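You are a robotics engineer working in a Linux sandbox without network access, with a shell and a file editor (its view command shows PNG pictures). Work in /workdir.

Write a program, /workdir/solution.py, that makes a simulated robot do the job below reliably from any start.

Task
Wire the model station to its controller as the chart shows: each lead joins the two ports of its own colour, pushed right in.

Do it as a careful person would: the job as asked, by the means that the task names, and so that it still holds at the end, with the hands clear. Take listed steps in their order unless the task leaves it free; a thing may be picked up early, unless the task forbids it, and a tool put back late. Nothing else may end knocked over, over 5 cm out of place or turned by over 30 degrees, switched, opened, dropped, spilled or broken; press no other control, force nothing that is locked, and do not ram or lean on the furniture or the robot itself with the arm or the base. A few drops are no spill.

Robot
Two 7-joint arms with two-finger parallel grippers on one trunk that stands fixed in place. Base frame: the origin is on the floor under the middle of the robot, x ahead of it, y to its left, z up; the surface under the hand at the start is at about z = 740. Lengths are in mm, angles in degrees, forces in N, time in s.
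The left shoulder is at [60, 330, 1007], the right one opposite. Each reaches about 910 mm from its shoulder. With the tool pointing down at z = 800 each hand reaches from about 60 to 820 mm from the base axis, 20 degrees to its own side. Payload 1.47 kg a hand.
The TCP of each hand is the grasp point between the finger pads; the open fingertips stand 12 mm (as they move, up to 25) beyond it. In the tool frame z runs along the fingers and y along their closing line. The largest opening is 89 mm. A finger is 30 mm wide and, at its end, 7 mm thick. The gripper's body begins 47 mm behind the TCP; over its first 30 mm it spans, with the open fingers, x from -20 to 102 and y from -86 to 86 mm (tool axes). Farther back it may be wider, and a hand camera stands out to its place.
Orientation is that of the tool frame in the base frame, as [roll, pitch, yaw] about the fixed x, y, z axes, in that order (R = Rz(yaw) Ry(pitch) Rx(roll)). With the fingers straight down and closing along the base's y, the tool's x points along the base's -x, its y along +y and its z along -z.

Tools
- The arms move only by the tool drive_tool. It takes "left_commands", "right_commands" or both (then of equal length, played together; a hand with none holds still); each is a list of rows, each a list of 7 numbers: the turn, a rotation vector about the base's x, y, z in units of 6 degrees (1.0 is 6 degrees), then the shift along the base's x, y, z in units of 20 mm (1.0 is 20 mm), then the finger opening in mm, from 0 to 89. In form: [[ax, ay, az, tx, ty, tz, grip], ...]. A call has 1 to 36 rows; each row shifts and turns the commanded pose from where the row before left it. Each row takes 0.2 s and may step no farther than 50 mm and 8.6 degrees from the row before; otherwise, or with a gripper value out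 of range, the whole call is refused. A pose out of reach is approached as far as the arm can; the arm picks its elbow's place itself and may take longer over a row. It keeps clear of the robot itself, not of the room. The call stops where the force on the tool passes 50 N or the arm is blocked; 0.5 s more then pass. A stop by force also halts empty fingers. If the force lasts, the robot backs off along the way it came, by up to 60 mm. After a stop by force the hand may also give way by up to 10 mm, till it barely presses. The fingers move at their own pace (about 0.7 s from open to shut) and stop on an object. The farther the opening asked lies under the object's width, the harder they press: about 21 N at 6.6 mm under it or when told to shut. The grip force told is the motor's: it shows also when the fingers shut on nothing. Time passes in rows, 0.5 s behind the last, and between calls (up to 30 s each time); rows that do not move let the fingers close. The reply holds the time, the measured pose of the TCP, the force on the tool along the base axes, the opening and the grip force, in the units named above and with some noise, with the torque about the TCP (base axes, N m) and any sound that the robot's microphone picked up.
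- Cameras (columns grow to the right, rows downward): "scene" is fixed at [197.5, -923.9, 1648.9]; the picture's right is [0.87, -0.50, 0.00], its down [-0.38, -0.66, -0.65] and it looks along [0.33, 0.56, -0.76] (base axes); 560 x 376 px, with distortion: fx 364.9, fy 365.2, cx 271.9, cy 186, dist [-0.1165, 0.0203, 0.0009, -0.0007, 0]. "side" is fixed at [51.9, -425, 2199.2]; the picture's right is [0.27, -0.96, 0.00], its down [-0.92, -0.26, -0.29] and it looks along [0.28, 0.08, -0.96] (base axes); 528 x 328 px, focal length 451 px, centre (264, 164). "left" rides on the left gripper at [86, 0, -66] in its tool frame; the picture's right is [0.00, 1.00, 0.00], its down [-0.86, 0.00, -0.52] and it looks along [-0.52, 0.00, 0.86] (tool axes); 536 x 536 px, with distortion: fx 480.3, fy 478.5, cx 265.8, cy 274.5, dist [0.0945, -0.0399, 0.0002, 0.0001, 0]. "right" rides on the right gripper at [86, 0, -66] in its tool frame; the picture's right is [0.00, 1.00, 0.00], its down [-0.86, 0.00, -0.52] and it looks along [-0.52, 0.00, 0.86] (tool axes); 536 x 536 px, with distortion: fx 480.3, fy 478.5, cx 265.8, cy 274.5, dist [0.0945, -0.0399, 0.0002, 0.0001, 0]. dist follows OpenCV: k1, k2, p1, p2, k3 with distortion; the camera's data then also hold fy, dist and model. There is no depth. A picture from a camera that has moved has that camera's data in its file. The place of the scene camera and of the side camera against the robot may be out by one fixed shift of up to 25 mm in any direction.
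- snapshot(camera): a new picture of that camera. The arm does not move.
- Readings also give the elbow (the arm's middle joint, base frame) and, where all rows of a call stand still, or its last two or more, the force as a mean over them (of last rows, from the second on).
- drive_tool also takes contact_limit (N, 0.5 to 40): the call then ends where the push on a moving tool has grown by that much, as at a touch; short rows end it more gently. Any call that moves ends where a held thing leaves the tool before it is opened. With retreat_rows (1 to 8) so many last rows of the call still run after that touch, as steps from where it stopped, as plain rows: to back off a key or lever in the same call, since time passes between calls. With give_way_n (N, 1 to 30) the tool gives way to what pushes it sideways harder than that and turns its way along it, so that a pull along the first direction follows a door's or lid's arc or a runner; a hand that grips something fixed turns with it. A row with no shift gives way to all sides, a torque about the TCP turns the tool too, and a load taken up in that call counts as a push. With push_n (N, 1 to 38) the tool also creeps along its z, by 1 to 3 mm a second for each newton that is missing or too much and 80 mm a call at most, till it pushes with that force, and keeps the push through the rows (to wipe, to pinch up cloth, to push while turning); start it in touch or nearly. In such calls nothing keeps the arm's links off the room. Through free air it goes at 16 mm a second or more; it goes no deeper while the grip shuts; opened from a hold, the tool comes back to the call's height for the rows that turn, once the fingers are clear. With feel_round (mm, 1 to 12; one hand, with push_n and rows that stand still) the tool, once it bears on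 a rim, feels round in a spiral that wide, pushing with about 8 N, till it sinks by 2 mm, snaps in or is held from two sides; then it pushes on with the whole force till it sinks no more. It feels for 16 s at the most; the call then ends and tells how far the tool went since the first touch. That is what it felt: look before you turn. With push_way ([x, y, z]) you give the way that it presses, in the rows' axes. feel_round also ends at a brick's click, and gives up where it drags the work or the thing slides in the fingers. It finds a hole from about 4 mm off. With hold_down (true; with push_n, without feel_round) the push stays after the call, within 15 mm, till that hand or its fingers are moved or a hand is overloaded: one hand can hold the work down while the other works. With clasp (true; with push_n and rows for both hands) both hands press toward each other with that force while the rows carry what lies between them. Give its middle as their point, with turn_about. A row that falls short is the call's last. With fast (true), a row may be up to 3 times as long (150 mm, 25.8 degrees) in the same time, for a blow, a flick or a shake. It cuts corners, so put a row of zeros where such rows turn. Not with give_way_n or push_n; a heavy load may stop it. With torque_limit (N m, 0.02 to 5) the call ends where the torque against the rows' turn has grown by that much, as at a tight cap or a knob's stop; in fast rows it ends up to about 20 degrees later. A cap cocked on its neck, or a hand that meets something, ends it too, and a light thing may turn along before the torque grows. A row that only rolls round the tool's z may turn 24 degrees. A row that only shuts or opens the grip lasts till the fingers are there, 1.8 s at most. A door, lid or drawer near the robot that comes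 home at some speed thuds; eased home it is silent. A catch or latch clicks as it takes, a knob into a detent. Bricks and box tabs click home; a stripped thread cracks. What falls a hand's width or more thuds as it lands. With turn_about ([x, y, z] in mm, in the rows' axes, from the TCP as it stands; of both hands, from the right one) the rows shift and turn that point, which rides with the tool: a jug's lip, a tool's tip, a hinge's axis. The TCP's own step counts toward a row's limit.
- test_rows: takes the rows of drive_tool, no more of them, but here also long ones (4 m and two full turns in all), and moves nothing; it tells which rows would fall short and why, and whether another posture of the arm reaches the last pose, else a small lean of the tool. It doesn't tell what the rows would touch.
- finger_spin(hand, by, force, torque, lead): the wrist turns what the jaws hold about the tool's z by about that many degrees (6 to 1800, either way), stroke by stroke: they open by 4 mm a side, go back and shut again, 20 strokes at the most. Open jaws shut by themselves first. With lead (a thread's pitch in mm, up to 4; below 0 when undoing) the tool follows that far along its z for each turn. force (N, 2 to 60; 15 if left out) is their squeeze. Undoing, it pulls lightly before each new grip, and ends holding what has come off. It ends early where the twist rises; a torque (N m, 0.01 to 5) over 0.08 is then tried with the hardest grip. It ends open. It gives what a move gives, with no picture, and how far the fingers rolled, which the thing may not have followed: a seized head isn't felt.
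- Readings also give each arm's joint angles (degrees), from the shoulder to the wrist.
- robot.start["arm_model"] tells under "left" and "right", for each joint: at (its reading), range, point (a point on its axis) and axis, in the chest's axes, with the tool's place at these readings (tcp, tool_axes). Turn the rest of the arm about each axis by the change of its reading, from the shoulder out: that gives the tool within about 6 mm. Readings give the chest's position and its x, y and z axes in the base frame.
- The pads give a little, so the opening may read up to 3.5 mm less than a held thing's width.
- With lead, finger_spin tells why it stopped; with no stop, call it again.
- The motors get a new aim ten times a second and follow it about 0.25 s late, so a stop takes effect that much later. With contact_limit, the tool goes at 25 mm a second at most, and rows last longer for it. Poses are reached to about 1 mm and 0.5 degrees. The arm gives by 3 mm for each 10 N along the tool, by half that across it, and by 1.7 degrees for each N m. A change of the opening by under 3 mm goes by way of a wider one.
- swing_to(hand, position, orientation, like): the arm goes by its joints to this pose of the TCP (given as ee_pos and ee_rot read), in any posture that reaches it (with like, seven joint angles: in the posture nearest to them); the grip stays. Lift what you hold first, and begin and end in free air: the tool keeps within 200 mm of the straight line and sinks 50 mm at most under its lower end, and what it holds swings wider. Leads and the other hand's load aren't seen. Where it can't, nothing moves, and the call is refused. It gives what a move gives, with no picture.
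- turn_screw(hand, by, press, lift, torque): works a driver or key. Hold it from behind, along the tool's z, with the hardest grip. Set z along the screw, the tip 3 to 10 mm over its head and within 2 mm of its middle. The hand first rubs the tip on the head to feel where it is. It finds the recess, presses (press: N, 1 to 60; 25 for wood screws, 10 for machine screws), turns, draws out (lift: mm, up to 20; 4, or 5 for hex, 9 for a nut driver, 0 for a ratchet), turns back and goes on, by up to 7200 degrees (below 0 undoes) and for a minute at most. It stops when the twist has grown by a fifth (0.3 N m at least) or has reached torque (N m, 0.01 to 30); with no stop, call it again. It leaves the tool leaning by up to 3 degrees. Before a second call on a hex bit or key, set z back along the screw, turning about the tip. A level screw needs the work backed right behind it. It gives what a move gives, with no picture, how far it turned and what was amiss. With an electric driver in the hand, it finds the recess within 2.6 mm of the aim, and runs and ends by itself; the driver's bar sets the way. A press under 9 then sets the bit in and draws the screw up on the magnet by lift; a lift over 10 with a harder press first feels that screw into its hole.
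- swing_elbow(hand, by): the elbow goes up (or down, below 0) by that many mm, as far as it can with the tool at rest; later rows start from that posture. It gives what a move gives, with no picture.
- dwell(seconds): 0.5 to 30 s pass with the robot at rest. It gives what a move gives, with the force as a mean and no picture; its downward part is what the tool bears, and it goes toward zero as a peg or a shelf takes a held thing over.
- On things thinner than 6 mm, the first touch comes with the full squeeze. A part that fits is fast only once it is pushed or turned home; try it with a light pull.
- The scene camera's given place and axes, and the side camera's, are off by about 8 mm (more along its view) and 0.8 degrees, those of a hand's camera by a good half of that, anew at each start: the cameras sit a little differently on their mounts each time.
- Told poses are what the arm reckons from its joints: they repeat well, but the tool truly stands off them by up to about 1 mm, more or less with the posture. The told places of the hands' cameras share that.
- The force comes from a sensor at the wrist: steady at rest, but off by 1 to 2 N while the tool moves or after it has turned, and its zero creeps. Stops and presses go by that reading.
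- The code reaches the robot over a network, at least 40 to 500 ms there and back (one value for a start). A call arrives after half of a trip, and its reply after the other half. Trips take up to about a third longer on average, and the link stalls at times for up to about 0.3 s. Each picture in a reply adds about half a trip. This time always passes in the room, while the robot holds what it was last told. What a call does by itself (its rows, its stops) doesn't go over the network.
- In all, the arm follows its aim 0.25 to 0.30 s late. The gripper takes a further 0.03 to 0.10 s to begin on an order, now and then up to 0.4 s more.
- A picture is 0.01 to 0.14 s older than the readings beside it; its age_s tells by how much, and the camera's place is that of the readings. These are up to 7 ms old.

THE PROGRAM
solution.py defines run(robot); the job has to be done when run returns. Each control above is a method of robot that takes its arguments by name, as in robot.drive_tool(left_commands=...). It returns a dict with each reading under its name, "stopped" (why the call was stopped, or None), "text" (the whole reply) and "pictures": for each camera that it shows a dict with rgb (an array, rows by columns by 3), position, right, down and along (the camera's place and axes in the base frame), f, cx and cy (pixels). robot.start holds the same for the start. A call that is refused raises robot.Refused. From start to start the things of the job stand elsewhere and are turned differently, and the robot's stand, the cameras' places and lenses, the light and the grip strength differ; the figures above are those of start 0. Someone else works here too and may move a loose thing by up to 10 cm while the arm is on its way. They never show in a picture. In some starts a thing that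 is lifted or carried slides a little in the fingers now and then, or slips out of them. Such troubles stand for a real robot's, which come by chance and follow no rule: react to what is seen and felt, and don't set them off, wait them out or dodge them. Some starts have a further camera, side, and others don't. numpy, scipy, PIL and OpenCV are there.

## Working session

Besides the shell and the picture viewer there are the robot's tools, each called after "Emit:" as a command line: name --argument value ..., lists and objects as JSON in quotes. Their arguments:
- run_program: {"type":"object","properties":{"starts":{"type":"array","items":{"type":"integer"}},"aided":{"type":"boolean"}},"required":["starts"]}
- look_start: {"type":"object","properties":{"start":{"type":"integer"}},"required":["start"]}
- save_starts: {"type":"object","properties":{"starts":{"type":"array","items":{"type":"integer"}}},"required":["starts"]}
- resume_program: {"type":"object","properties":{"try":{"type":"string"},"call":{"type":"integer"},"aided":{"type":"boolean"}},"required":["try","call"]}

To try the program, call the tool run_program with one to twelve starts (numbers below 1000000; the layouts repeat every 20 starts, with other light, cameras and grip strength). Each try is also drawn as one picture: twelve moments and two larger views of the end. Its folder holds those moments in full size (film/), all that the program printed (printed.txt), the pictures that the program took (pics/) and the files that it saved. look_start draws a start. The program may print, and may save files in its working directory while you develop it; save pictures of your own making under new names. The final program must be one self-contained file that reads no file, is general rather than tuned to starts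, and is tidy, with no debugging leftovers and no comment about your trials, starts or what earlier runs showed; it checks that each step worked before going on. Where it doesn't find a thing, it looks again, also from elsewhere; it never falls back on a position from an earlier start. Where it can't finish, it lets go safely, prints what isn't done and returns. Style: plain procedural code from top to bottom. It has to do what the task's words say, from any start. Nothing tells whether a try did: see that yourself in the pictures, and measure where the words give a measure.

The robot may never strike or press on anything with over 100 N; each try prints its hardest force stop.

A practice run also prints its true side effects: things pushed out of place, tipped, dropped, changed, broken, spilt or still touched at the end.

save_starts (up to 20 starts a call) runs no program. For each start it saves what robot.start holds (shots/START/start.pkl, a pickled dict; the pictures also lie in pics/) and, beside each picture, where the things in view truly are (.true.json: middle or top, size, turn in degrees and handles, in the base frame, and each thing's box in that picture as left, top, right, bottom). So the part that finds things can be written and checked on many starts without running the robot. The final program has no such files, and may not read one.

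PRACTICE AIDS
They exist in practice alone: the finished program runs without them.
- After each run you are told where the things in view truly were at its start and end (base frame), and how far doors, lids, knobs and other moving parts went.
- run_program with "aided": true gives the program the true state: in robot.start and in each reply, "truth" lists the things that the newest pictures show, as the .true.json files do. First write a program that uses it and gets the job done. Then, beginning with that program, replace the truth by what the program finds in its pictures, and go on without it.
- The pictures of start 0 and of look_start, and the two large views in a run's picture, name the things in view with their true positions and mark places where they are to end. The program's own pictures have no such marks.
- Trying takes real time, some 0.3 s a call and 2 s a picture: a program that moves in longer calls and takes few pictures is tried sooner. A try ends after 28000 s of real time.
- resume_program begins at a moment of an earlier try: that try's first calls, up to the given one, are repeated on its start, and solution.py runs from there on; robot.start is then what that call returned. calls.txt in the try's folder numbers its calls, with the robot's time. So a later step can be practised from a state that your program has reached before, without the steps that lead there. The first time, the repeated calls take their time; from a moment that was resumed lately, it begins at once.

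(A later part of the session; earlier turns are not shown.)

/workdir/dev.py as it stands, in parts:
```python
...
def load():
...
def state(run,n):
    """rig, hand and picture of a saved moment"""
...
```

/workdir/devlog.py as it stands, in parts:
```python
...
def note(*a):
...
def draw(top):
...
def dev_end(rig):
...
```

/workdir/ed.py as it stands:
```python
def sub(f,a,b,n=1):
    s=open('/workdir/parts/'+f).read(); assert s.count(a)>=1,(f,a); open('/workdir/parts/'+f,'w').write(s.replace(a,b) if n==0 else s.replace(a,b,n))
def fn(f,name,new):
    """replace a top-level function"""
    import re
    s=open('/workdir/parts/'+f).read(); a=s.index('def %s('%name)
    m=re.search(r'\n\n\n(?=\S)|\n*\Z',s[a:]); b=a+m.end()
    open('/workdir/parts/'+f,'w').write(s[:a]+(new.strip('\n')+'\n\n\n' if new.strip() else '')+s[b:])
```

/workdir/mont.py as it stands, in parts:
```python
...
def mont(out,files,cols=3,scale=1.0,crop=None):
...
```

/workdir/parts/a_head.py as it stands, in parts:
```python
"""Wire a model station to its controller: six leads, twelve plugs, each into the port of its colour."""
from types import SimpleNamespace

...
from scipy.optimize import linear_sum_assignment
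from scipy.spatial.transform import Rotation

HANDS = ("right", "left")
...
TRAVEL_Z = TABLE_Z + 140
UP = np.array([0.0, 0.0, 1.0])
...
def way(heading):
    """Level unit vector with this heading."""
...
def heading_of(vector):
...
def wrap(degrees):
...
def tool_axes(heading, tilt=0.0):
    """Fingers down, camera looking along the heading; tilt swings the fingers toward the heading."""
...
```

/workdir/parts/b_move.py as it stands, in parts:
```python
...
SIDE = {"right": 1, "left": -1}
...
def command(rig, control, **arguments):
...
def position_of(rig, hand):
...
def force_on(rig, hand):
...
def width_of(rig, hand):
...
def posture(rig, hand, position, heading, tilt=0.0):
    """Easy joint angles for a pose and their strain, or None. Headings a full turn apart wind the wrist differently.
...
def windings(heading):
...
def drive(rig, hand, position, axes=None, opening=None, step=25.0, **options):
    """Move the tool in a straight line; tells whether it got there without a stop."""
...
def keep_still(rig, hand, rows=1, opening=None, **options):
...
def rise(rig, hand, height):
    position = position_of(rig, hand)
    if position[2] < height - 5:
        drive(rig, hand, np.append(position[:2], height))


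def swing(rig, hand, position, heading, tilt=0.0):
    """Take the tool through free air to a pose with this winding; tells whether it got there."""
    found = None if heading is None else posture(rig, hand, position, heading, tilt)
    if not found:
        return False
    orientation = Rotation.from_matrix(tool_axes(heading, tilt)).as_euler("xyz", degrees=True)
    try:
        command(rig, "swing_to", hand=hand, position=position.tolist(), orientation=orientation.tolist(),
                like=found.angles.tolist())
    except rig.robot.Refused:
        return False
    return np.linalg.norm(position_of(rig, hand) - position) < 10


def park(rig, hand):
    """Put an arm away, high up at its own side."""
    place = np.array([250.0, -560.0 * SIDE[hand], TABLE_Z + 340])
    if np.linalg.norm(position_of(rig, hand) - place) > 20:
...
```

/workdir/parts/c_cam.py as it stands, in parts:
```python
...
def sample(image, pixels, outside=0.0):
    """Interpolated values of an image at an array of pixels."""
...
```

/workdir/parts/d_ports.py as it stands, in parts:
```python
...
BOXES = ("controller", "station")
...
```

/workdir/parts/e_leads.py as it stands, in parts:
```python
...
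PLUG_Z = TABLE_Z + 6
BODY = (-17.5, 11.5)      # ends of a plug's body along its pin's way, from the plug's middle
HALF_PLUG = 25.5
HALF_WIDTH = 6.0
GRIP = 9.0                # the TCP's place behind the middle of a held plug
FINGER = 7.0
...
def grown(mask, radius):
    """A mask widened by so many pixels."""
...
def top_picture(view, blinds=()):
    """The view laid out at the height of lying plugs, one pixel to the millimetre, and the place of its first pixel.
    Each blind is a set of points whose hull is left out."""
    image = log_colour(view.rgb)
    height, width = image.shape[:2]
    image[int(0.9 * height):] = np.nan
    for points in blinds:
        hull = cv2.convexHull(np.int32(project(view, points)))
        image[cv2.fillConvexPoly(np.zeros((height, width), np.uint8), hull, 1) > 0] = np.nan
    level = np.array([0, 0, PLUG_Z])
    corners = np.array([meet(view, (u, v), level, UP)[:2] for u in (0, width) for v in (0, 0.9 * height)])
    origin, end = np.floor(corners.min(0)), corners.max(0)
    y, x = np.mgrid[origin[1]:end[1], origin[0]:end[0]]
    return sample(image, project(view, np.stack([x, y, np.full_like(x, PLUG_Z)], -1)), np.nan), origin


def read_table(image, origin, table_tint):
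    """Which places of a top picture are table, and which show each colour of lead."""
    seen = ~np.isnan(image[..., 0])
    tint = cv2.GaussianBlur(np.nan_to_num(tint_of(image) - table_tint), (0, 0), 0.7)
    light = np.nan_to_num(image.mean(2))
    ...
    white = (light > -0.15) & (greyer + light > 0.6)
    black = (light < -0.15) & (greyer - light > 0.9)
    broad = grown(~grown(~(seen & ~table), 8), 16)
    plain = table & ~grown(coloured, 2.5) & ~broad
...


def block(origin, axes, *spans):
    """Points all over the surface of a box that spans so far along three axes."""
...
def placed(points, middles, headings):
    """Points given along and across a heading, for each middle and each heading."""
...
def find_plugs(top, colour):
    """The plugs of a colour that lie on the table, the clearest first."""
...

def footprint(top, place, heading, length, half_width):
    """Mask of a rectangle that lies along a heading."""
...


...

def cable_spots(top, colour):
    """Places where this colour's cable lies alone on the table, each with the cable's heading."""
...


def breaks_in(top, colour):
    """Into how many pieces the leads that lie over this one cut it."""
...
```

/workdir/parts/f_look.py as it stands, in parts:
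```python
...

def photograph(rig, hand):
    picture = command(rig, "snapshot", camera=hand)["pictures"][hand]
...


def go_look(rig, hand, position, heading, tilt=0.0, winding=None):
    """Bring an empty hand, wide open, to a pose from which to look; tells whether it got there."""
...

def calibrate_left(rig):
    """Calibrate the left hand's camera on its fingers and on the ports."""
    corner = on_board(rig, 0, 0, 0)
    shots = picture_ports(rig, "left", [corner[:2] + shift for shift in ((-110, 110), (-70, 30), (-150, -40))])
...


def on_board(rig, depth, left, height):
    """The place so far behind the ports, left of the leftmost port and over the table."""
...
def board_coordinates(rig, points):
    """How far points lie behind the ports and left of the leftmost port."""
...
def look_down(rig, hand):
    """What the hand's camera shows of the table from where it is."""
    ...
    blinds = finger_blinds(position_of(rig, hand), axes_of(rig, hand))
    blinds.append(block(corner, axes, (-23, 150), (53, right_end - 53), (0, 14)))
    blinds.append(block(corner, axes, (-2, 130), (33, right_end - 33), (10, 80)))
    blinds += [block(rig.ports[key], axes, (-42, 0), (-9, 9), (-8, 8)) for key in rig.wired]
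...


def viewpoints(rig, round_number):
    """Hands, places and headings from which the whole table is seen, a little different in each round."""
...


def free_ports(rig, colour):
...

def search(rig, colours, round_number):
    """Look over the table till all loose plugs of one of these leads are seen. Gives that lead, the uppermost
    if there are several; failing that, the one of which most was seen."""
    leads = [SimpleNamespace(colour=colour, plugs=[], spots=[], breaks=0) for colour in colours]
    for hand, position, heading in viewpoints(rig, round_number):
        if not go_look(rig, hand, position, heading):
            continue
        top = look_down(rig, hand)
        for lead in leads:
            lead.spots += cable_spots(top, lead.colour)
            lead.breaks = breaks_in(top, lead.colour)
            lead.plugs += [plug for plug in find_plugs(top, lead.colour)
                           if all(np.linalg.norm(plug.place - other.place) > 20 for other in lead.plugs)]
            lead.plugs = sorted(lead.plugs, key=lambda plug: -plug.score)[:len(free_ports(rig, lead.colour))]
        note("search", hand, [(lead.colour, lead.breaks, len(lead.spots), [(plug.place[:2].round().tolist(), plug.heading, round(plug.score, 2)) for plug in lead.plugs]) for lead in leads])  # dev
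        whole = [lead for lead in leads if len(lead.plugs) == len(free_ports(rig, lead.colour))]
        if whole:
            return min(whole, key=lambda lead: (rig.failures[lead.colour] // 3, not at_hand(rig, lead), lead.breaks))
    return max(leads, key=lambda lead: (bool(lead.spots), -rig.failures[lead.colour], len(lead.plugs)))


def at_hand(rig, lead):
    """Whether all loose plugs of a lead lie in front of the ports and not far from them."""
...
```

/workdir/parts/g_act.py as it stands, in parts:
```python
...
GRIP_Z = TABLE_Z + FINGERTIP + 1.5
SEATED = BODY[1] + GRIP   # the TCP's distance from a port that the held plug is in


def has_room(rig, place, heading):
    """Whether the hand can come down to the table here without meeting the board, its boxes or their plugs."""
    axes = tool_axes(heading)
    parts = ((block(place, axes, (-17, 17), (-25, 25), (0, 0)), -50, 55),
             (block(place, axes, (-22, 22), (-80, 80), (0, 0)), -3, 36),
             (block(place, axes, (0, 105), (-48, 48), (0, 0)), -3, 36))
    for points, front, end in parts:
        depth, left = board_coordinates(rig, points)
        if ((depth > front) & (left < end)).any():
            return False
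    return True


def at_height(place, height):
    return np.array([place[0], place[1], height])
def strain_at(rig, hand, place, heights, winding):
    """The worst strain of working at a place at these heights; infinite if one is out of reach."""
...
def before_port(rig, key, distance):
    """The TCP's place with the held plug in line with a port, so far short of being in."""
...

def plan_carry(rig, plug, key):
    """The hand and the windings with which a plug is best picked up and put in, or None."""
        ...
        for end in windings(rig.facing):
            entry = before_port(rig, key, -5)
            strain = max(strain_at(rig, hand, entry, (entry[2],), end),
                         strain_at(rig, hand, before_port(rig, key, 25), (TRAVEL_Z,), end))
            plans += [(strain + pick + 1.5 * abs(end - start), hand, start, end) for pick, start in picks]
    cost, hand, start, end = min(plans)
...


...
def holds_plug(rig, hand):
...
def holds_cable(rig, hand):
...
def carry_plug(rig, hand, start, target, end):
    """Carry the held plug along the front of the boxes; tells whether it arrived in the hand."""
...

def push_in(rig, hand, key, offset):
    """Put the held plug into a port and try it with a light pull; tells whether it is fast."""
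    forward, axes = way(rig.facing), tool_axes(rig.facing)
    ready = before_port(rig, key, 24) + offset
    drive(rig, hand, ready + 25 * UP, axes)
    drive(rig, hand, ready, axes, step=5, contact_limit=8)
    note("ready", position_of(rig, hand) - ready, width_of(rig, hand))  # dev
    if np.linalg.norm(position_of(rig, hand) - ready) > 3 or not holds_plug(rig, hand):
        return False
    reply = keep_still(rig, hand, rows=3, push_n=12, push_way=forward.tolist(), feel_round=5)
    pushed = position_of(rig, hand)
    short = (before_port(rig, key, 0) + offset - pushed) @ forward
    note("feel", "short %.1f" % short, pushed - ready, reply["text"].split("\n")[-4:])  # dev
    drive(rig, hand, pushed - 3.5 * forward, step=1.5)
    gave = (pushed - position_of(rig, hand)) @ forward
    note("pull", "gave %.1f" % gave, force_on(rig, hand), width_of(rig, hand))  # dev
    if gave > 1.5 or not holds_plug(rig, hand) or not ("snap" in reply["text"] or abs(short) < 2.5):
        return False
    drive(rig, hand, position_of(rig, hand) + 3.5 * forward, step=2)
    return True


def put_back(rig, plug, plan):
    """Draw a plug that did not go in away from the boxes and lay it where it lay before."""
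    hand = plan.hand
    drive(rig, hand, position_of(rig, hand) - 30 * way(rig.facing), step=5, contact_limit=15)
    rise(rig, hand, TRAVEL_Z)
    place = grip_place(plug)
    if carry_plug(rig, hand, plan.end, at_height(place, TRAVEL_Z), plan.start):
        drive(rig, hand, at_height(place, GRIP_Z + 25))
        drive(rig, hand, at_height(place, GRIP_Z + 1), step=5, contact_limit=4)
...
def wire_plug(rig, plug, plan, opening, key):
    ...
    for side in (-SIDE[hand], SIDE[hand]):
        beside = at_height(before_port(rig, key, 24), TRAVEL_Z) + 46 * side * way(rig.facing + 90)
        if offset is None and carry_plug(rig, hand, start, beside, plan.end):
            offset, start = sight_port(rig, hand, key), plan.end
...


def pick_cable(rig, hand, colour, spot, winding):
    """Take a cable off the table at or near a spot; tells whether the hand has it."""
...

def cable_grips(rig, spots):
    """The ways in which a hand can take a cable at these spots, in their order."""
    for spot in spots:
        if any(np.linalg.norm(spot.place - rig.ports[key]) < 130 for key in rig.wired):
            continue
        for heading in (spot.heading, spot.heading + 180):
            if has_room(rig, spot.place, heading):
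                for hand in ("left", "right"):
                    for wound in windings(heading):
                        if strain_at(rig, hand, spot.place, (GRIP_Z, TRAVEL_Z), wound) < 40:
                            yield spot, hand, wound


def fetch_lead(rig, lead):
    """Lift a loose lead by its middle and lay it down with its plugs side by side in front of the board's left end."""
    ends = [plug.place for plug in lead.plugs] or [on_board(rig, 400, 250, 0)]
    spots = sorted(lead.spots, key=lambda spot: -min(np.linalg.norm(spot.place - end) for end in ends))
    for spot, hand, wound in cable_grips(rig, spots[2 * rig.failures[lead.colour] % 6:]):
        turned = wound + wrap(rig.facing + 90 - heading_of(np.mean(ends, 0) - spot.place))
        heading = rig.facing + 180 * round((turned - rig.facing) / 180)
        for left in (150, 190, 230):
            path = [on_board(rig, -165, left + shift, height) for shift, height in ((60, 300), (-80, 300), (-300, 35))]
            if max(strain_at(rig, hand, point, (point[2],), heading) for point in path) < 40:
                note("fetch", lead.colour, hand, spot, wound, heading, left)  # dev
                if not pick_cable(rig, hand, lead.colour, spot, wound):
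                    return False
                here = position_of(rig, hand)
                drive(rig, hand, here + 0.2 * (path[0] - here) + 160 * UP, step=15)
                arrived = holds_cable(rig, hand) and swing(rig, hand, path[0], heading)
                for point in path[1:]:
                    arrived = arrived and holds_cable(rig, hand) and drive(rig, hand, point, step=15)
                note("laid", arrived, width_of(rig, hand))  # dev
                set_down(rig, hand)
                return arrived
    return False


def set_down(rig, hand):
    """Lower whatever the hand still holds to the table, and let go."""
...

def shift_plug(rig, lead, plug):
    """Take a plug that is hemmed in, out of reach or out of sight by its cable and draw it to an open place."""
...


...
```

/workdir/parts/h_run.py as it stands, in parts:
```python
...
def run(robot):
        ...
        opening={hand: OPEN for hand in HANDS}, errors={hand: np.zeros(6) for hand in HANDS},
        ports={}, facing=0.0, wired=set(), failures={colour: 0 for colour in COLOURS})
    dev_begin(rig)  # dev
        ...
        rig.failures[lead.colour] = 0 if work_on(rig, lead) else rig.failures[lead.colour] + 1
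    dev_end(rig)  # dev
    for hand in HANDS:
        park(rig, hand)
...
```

```bash
cd /workdir && python3 - <<'E'
from ed import *
fn('b_move.py','swing','''
def swing(rig, hand, position, heading, tilt=0.0):
    """Take the tool through free air to a pose with this winding; tells whether it got there."""
    found = posture(rig, hand, position, heading, tilt)
    if not found:
        return False
    mirrored = wrap(found.angles * [1, -1, 1, 1, 1, 1, 1] + [180, 0, 180, 0, 0, 0, 0])
    twins = [found.angles] + [mirrored] * bool(np.abs(mirrored[:3]).max() < 140)
    like = min(twins, key=lambda angles: np.abs(angles - rig.now[hand + "_joint angles"]).sum())
    orientation = Rotation.from_matrix(tool_axes(heading, tilt)).as_euler("xyz", degrees=True)
    try:
        command(rig, "swing_to", hand=hand, position=position.tolist(), orientation=orientation.tolist(),
                like=like.tolist())
    except rig.robot.Refused:
        return False
    return np.linalg.norm(position_of(rig, hand) - position) < 10
''')
sub('b_move.py','if position[2] < height - 5:','if position[2] < height - 15:')
sub('a_head.py','from scipy.spatial.transform','from scipy.sparse.csgraph import dijkstra\nfrom scipy.spatial.distance import cdist\nfrom scipy.spatial.transform')
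# --- leads
sub('e_leads.py','origin, end = np.floor(corners.min(0)), corners.max(0)','origin, end = np.floor(corners.min(0)) - 35, corners.max(0) + 35')
sub('e_leads.py','''    black = (light < -0.15) & (greyer - light > 0.9)
''','''    furrow = cv2.morphologyEx(light, cv2.MORPH_BLACKHAT, np.ones((11, 11), np.uint8)) > 0.3
    black = (light < -0.15) & (greyer - light > np.where(furrow & ~grown(white, 3), 0.55, 0.9))
''')
fn('e_leads.py','cable_spots','''
def trace_of(top, colour):
    """Points every few millimetres along all that shows of a lead."""
    points = np.argwhere(top.masks[colour])[:, ::-1].astype(float)
    samples = points[np.unique(points // 7, axis=0, return_index=True)[1]]
    near = cdist(samples, points) < 5
    return near @ points / near.sum(1, keepdims=True) + top.origin


def cable_spots(top, colour):
    """Places where this colour's cable lies alone on the table, each with the cable's heading."""
    points = np.argwhere(top.masks[colour])[:, ::-1]
    beside = np.mgrid[-17:18:2, -21:22:2].reshape(2, -1).T
    beside = beside[np.abs(beside[:, 1]) > 7]
    taken, spots = np.float32(top.taken), []
    for middle in trace_of(top, colour) - top.origin:
        near = points[np.linalg.norm(points - middle, axis=1) < 13]
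        if len(near) < 30:
            continue
        spread, directions = np.linalg.eigh(np.cov(near.T))
        heading = heading_of(directions[:, 1])
        crowded = sample(taken, placed(beside, [middle], np.array([heading])), 1.0).sum() > 2
        if spread[1] > 40 and spread[0] < 5 and not crowded:
            spots.append(SimpleNamespace(place=np.append(middle + top.origin, PLUG_Z), heading=heading))
    return spots


def spots_along(tops, colour, ends):
    """All spots on a cable, each with the end that is nearest along the cable, how far that is,
    and its heading turned toward that end."""
    spots = [spot for top in tops for spot in cable_spots(top, colour)]
    points = np.vstack([[place[:2] for place in [spot.place for spot in spots] + ends]]
                       + [trace_of(top, colour) for top in tops])
    gaps = cdist(points, points) + 0.01
    distances, previous = dijkstra(gaps + 3 * np.maximum(gaps - 16, 0), return_predecessors=True,
                                   indices=len(spots) + np.arange(len(ends)))
    for index, spot in enumerate(spots):
        spot.end = int(distances[:, index].argmin())
        spot.distance, back = distances[spot.end, index], index
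        while previous[spot.end, back] >= 0 and gaps[index, back] < 12:
            back = previous[spot.end, back]
        if (points[back] - points[index]) @ way(spot.heading)[:2] < 0:
            spot.heading = wrap(spot.heading + 180)
    return spots
''')
sub('e_leads.py','''def footprint(''','''def value_at(top, layer, points):
    """A layer of a top picture read at places on the table; zero outside the picture."""
    return sample(np.float32(layer), np.asarray(points)[None, ..., :2] - top.origin)[0]


def footprint(''')
# --- looking
sub('f_look.py','(-23, 150), (53, right_end - 53), (0, 14)','(-23, 96), (53, right_end - 53), (0, 14)')
sub('f_look.py','(-2, 130), (33, right_end - 33), (10, 80)','(-2, 85), (31, right_end - 31), (10, 78)')
sub('f_look.py','def viewpoints(','''def measure_chart(rig):
    """Find how far to the left the chart behind the board reaches."""
    lefts = np.arange(90, -101, -5)
    band = [[on_board(rig, depth, left, 0) for depth in range(125, 320, 10)] for left in lefts]
    if any(go_look(rig, hand, on_board(rig, 10, 50, 340), rig.facing - 5) for hand in ("left", "right")):
        top = look_down(rig, max(HANDS, key=lambda hand: position_of(rig, hand)[0]))
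        rig.chart_edge = lefts[np.argmin(np.append(value_at(top, top.table, band).min(1)[:-1] > 0.5, False))] + 5
        note("chart", rig.chart_edge)  # dev


def viewpoints(''')
sub('f_look.py','''    if any(go_look(rig, hand, on_board(rig, 10, 50, 340), rig.facing - 5) for hand in ("left", "right")):
        top = look_down(rig, max(HANDS, key=lambda hand: position_of(rig, hand)[0]))
        rig.chart_edge = lefts[np.argmin(np.append(value_at(top, top.table, band).min(1)[:-1] > 0.5, False))] + 5
        note("chart", rig.chart_edge)  # dev
''','''    for hand in ("left", "right"):
        if go_look(rig, hand, on_board(rig, 0, 50, 320), rig.facing - 5):
            top = look_down(rig, hand)
            blocked = lefts[value_at(top, top.table, band).min(1) < 0.5]
            rig.chart_edge = min(max(blocked, default=lefts[-1]) + 5, CHART_EDGE)
            note("chart", rig.chart_edge)  # dev
            return
''')
sub('f_look.py','def photograph(','CHART_EDGE = 50.0         # the chart stands behind the board, so no farther left than this\n\n\ndef photograph(')
fn('f_look.py','search','''
def search(rig, colours, round_number):
    """Look over the table till all loose plugs of one of these leads are seen. Gives that lead, the uppermost
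    if there are several; failing that, the one of which most was seen."""
    tops = []
    leads = [SimpleNamespace(colour=colour, plugs=[], tops=tops, breaks=0) for colour in colours]
    for hand, position, heading in viewpoints(rig, round_number):
        if not go_look(rig, hand, position, heading):
            continue
        tops.append(look_down(rig, hand))
        for lead in leads:
            lead.breaks = breaks_in(tops[-1], lead.colour)
            lead.plugs += [plug for plug in find_plugs(tops[-1], lead.colour)
                           if all(np.linalg.norm(plug.place - other.place) > 20 for other in lead.plugs)]
            lead.plugs = sorted(lead.plugs, key=lambda plug: -plug.score)[:len(free_ports(rig, lead.colour))]
        note("search", hand, [(lead.colour, lead.breaks, [(*plug.place[:2].round().astype(int).tolist(), int(plug.heading), round(plug.score, 2)) for plug in lead.plugs]) for lead in leads if lead.plugs])  # dev
        whole = [lead for lead in leads if len(lead.plugs) == len(free_ports(rig, lead.colour))]
        if whole:
            return min(whole, key=lambda lead: (rig.failures[lead.colour] // 3, not at_hand(rig, lead), lead.breaks))
    return max(leads, key=lambda lead: (-(rig.failures[lead.colour] // 3), len(lead.plugs),
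                                        sum(top.masks[lead.colour].sum() for top in tops)))
''')
# --- handling
fn('g_act.py','has_room','''
def has_room(rig, place, heading):
    """Whether the hand can come down to the table here without meeting the board, what is on it, or the chart."""
    axes = tool_axes(heading)
    fingers = block(place, axes, (-17, 17), (-25, 25), (0, 0))
    camera = block(place, axes, (0, 105), (-48, 48), (0, 0))
    shut, wide = (np.vstack([block(place, axes, (-22, 22), (-half, half), (0, 0)), camera]) for half in (70, 90))
    for points, front, back, end in ((fingers, -24, 96, 53), (fingers, -50, 0, 12), (shut, -3, 86, 33),
                                     (wide, 105, np.inf, rig.chart_edge + 5)):
        depth, left = board_coordinates(rig, points)
        if ((depth > front) & (depth < back) & (left < end)).any():
            return False
    return True
''')
sub('g_act.py','''            entry = before_port(rig, key, -5)
            strain = max(strain_at(rig, hand, entry, (entry[2],), end),
                         strain_at(rig, hand, before_port(rig, key, 25), (TRAVEL_Z,), end))
''','''            entry = before_port(rig, key, -5)
            strain = max(strain_at(rig, hand, entry, (entry[2], TRAVEL_Z - 25), end),
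                         strain_at(rig, hand, beside_port(rig, key, -SIDE[hand]), (TRAVEL_Z,), end))
''')
sub('g_act.py','def plan_carry(','''def beside_port(rig, key, side):
    """A place from which the camera sees a port past the held plug."""
    return at_height(before_port(rig, key, 24), TRAVEL_Z) + 46 * side * way(rig.facing + 90)


def plan_carry(''')
sub('g_act.py','''        beside = at_height(before_port(rig, key, 24), TRAVEL_Z) + 46 * side * way(rig.facing + 90)
        if offset is None and carry_plug(rig, hand, start, beside, plan.end):''','''        if offset is None and carry_plug(rig, hand, start, beside_port(rig, key, side), plan.end):''')
fn('g_act.py','push_in','''
def push_in(rig, hand, key, offset):
    """Push the held plug into a port till it snaps, and try it with a light pull; tells whether it is fast."""
    forward, axes = way(rig.facing), tool_axes(rig.facing, SAG)
    ready = before_port(rig, key, 24) + offset
    drive(rig, hand, ready + 25 * UP, axes)
    drive(rig, hand, ready, axes, step=5, contact_limit=8)
    note("ready", position_of(rig, hand) - ready, width_of(rig, hand))  # dev
    if np.linalg.norm(position_of(rig, hand) - ready) > 3:
        return False
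    home = False
    for force, spiral in ((16, 5), (20, 1)):
        if home or not holds_plug(rig, hand):
            break
        reply = keep_still(rig, hand, rows=3, push_n=force, push_way=forward.tolist(), feel_round=spiral)
        short = (before_port(rig, key, 0) + offset - position_of(rig, hand)) @ forward
        note("feel", force, "short %.1f" % short, position_of(rig, hand) - ready, rig.now[hand + "_ee_rot"][1], "snap" in reply["text"], reply["text"].split("first touch:")[-1][:20].split("\\n")[0], (reply["stopped"] or "")[30:70])  # dev
        home = "snap" in reply["text"] or short < -1
        if short > 7:
            break
    if not (home and holds_plug(rig, hand)):
        return False
    pushed = position_of(rig, hand)
    drive(rig, hand, pushed - 3 * forward, step=1.5)
    gave = (pushed - position_of(rig, hand)) @ forward
    note("pull", "gave %.1f" % gave, force_on(rig, hand), width_of(rig, hand))  # dev
    drive(rig, hand, position_of(rig, hand) + 3 * forward, step=2)
    return gave < 1.0
''')
sub('g_act.py','SEATED = BODY[1] + GRIP ','SAG = 2.0                 # degrees by which the wrist yields to the push into a port\nSEATED = BODY[1] + GRIP ')
fn('g_act.py','cable_grips','''
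def cable_grips(rig, spots):
    """The ways in which a hand can take a cable at these spots, in their order."""
    for spot in spots:
        if any(np.linalg.norm(spot.place - rig.ports[key]) < 110 for key in rig.wired):
            continue
        for heading in (spot.heading, spot.heading + 180):
            if has_room(rig, spot.place, heading):
                for hand in ("left", "right"):
                    for wound in windings(heading):
                        if strain_at(rig, hand, spot.place, (GRIP_Z, TRAVEL_Z), wound) < 40:
                            yield spot, hand, wound


def can_follow(rig, hand, path, winding):
    return all(strain_at(rig, hand, point, (point[2],), winding) < 40 for point in path)


def loose_ends(lead):
    return [plug.place - HALF_PLUG * way(plug.heading) for plug in lead.plugs]
''')
fn('g_act.py','fetch_lead','''
def fetch_lead(rig, lead):
    """Lift a loose lead by its middle and lay it down with its plugs side by side in front of the board's left end."""
    ends = loose_ends(lead) or [on_board(rig, 400, 250, 0)]
    middle = CABLE / 2 - 20 * (rig.failures[lead.colour] // 2)
    spots = sorted(spots_along(lead.tops, lead.colour, ends), key=lambda spot: abs(spot.distance - middle))
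    for spot, hand, wound in cable_grips(rig, spots):
        turned = wound + wrap(rig.facing + 90 - heading_of(np.mean(ends, 0) - spot.place))
        headings = sorted(rig.facing + np.array([0, 180, 360]), key=lambda heading: abs(heading - turned))
        for heading, left in product(headings[:2], (150, 190, 230)):
            path = [on_board(rig, -165, left + shift, height) for shift, height in ((60, 300), (-80, 300), (-300, 35))]
            if can_follow(rig, hand, path, heading):
                note("fetch", lead.colour, hand, spot, wound, heading, left)  # dev
                if pick_cable(rig, hand, lead.colour, spot, wound):
                    here = position_of(rig, hand)
                    drive(rig, hand, here + 0.2 * (path[0] - here) + 160 * UP, step=15)
                    going = holds_cable(rig, hand) and swing(rig, hand, path[0], heading)
                    for point in path[1:]:
                        going = going and holds_cable(rig, hand) and drive(rig, hand, point, step=15)
                    note("laid", going, width_of(rig, hand))  # dev
                    set_down(rig, hand)
                return
''')
fn('g_act.py','shift_plug','''
def open_places(rig, tops):
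    """Depths and distances to the left at which a plug is easy to take, the least crowded first."""
    options = list(product((-165, -120, -210), (140, 190, 90)))
    places = [on_board(rig, depth, left, 0) for depth, left in options]
    room = np.max([value_at(top, cv2.distanceTransform(np.uint8(~top.taken), cv2.DIST_L2, 5), places) for top in tops], 0)
    return [options[index] for index in np.argsort(-np.minimum(room, 45), kind="stable")]


def shift_plug(rig, lead, plug):
    """Take a plug that is hemmed in, out of reach or out of sight by its cable and draw it to an open place."""
    anchors = [rig.ports[box, lead.colour] - 40 * way(rig.facing) for box in BOXES if (box, lead.colour) in rig.wired]
    spots = spots_along(lead.tops, lead.colour, loose_ends(lead) + anchors)
    wanted = [index for index, other in enumerate(lead.plugs) if other is plug]
    for spot in spots:
        if spot.end not in wanted:
            spot.distance, spot.heading = max(CABLE - spot.distance, 100), spot.heading + 180
    reach = 45 + 15 * (rig.failures[lead.colour] // 2)
    for spot, hand, wound in cable_grips(rig, sorted(spots, key=lambda spot: abs(spot.distance - reach))):
        heading = wound + wrap(rig.facing + 90 - spot.heading)
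        for depth, left in open_places(rig, lead.tops):
            left -= HALF_PLUG + min(spot.distance, 200)
            path = [on_board(rig, depth, left + 50, 70), on_board(rig, depth, left, 32)]
            if can_follow(rig, hand, path, heading):
                note("shift", lead.colour, hand, spot, wound, heading, depth, left)  # dev
                if pick_cable(rig, hand, lead.colour, spot, wound):
                    going = drive(rig, hand, position_of(rig, hand) + 70 * UP, step=5, contact_limit=8)
                    for point in path:
                        going = going and holds_cable(rig, hand) and drive(
                            rig, hand, point, tool_axes(heading), step=10, contact_limit=8)
                    note("shifted", going, width_of(rig, hand))  # dev
                    set_down(rig, hand)
                return
''')
sub('a_head.py','from types import','from itertools import product\nfrom types import')
sub('e_leads.py','HALF_PLUG = 25.5\n','HALF_PLUG = 25.5\nCABLE = 540.0\n')
sub('h_run.py','facing=0.0, wired','facing=0.0, chart_edge=CHART_EDGE, wired')
sub('h_run.py','    calibrate_left(rig)\n','    calibrate_left(rig)\n    measure_chart(rig)\n')
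sub('h_run.py','    dev_end(rig)  # dev\n','    [go_look(rig, "right", on_board(rig, -110, left, 200), rig.facing, 0) and photograph(rig, "right") for left in (-115, -435)]  # dev\n    dev_end(rig)  # dev\n')
E
cat > t_c.py <<'E'
from dev import *
import sys,devlog
from mont import mont
m=load()
m.note=lambda *a:print('   ',*a)
def look(run,n):
    rig,hand,pic=state(run,n); rig.chart_edge=getattr(rig,'chart_edge',-60)
    return rig,m.look_down(rig,hand)
if __name__=='__main__':
  ims=[]
  for run,n,c in (('runs/006_start5',370,'green'),('runs/006_start5',370,'black'),('runs/006_start18',310,'black'),('runs/006_start18',295,'black'),('runs/006_start0',189-1,'yellow')):
    while not glob.glob('%s/s%03d.pkl'%(run,n)): n+=1
    rig,top=look(run,n); ims.append(devlog.draw(top)[::-1])
    lead=m.SimpleNamespace(colour=c,tops=[top],plugs=m.find_plugs(top,c)[:2]); print(run,n,lead.plugs)
    m.pick_cable=lambda *a:False
    m.fetch_lead(rig,lead)
    for p in lead.plugs: m.shift_plug(rig,lead,p); print('   ',m.plan_carry(rig,p,('controller',c)))
  mont('v/m.png',ims,3,0.7)
E
OPENBLAS_NUM_THREADS=1 python3 t_c.py | cut -c1-250
```

```text
runs/006_start5 370 [namespace(colour='green', place=array([871.5, 151. , 746. ]), heading=19.0, score=0.9123415220680235), namespace(colour='green', place=array([885., 114., 746.]), heading=21.0, score=0.8856976904327598)]
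    fetch green left namespace(place=array([641.68,  50.68, 746.  ]), heading=68.78988876281686, end=0, distance=230.92569536278472) 248.78988876281687 180.75321340015137 150
    shift green left namespace(place=array([733.72, 109.48, 746.  ]), heading=17.4455045959063, end=0, distance=118.5808751602984) 17.4455045959063 90.75321340015137 -165 -4.080875160298405
    None
    shift green left namespace(place=array([641.68,  50.68, 746.  ]), heading=248.78988876281687, end=0, distance=309.0743046372153) 248.78988876281687 90.75321340015137 -165 -85.5
    None
runs/006_start5 370 [namespace(colour='black', place=array([772.5, 318. , 746. ]), heading=7.0, score=0.8506052825253685), namespace(colour='black', place=array([770. , 357.5, 746. ]), heading=5.0, score=0.8448516346463901)]
    fetch black left namespace(place=array([508.45, 316.88, 746.  ]), heading=89.17750246079676, end=1, distance=253.57312339914162) 89.17750246079675 180.75321340015137 150
    shift black left namespace(place=array([705.73, 306.37, 746.  ]), heading=12.2907660347405, end=0, distance=42.35891830622584) 12.2907660347405 90.75321340015137 -165 72.14108169377417
    namespace(hand='left', start=7.0, end=0.7532134001513668)
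    shift black left namespace(place=array([698.86, 352.93, 746.  ]), heading=0.09116588181123575, end=1, distance=45.88104287363916) 180.0911658818112 270.75321340015137 -165 68.61895712636084
    namespace(hand='left', start=5.0, end=0.7532134001513668)
runs/006_start18 310 [namespace(colour='black', place=array([461., 136., 746.]), heading=77.0, score=0.8957410157880475), namespace(colour='black', place=array([538.,  70., 746.]), heading=51.0, score=0.7892709717769794)]
    fetch black left namespace(place=array([ 371.  , -115.73,  746.  ]), heading=-36.161138403040695, end=1, distance=253.6307138167239) -36.161138403040695 -0.7358720774835263 150
    shift black left namespace(place=array([443.94,  69.67, 746.  ]), heading=71.81484785964102, end=0, distance=43.0492386337239) 71.81484785964102 89.26412792251648 -165 121.4507613662761
    namespace(hand='left', start=77.0, end=-0.7358720774835206)
    shift black left namespace(place=array([474.71, -62.65, 746.  ]), heading=75.30825512005009, end=1, distance=123.2949071729598) 75.30825512005009 89.26412792251648 -165 41.205092827040204
    namespace(hand='left', start=51.0, end=-0.7358720774835206)
runs/006_start18 295 [namespace(colour='black', place=array([808., 303., 746.]), heading=-28.0, score=0.9180402123475342), namespace(colour='black', place=array([788. , 266.5, 746. ]), heading=-26.0, score=0.9020069599852105)]
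    fetch black left namespace(place=array([626.  , 343.44, 746.  ]), heading=-32.191941754094046, end=1, distance=154.24653230435794) 327.80805824590595 179.26412792251648 150
    shift black left namespace(place=array([744.82, 340.12, 746.  ]), heading=-34.69703227239074, end=0, distance=47.876541322215594) 145.30296772760926 269.2641279225165 -165 66.62345867778441
    None
    shift black left namespace(place=array([723.52, 294.48, 746.  ]), heading=-21.167476388717546, end=1, distance=44.90721703813731) 158.83252361128245 269.2641279225165 -165 69.5927829618627
    None
runs/006_start0 189 [namespace(colour='yellow', place=array([867., -44., 746.]), heading=-8.0, score=0.9240864985145282), namespace(colour='yellow', place=array([862. , -83.5, 746. ]), heading=-6.0, score=0.901912559950834)]
    fetch yellow left namespace(place=array([684.33, -11.4 , 746.  ]), heading=-4.429956687814865, end=0, distance=160.311033979106) -4.429956687814865 181.7831899567405 230
    shift yellow right namespace(place=array([692.22, -12.38, 746.  ]), heading=-6.538041050907964, end=0, distance=152.36401195202333) 173.46195894909204 271.7831899567405 -165 -37.86401195202333
    None
    shift yellow right namespace(place=array([727.03, -91.38, 746.  ]), heading=9.341076029915087, end=1, distance=110.55200404379693) 189.3410760299151 271.7831899567405 -165 3.947995956203073
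    None
```

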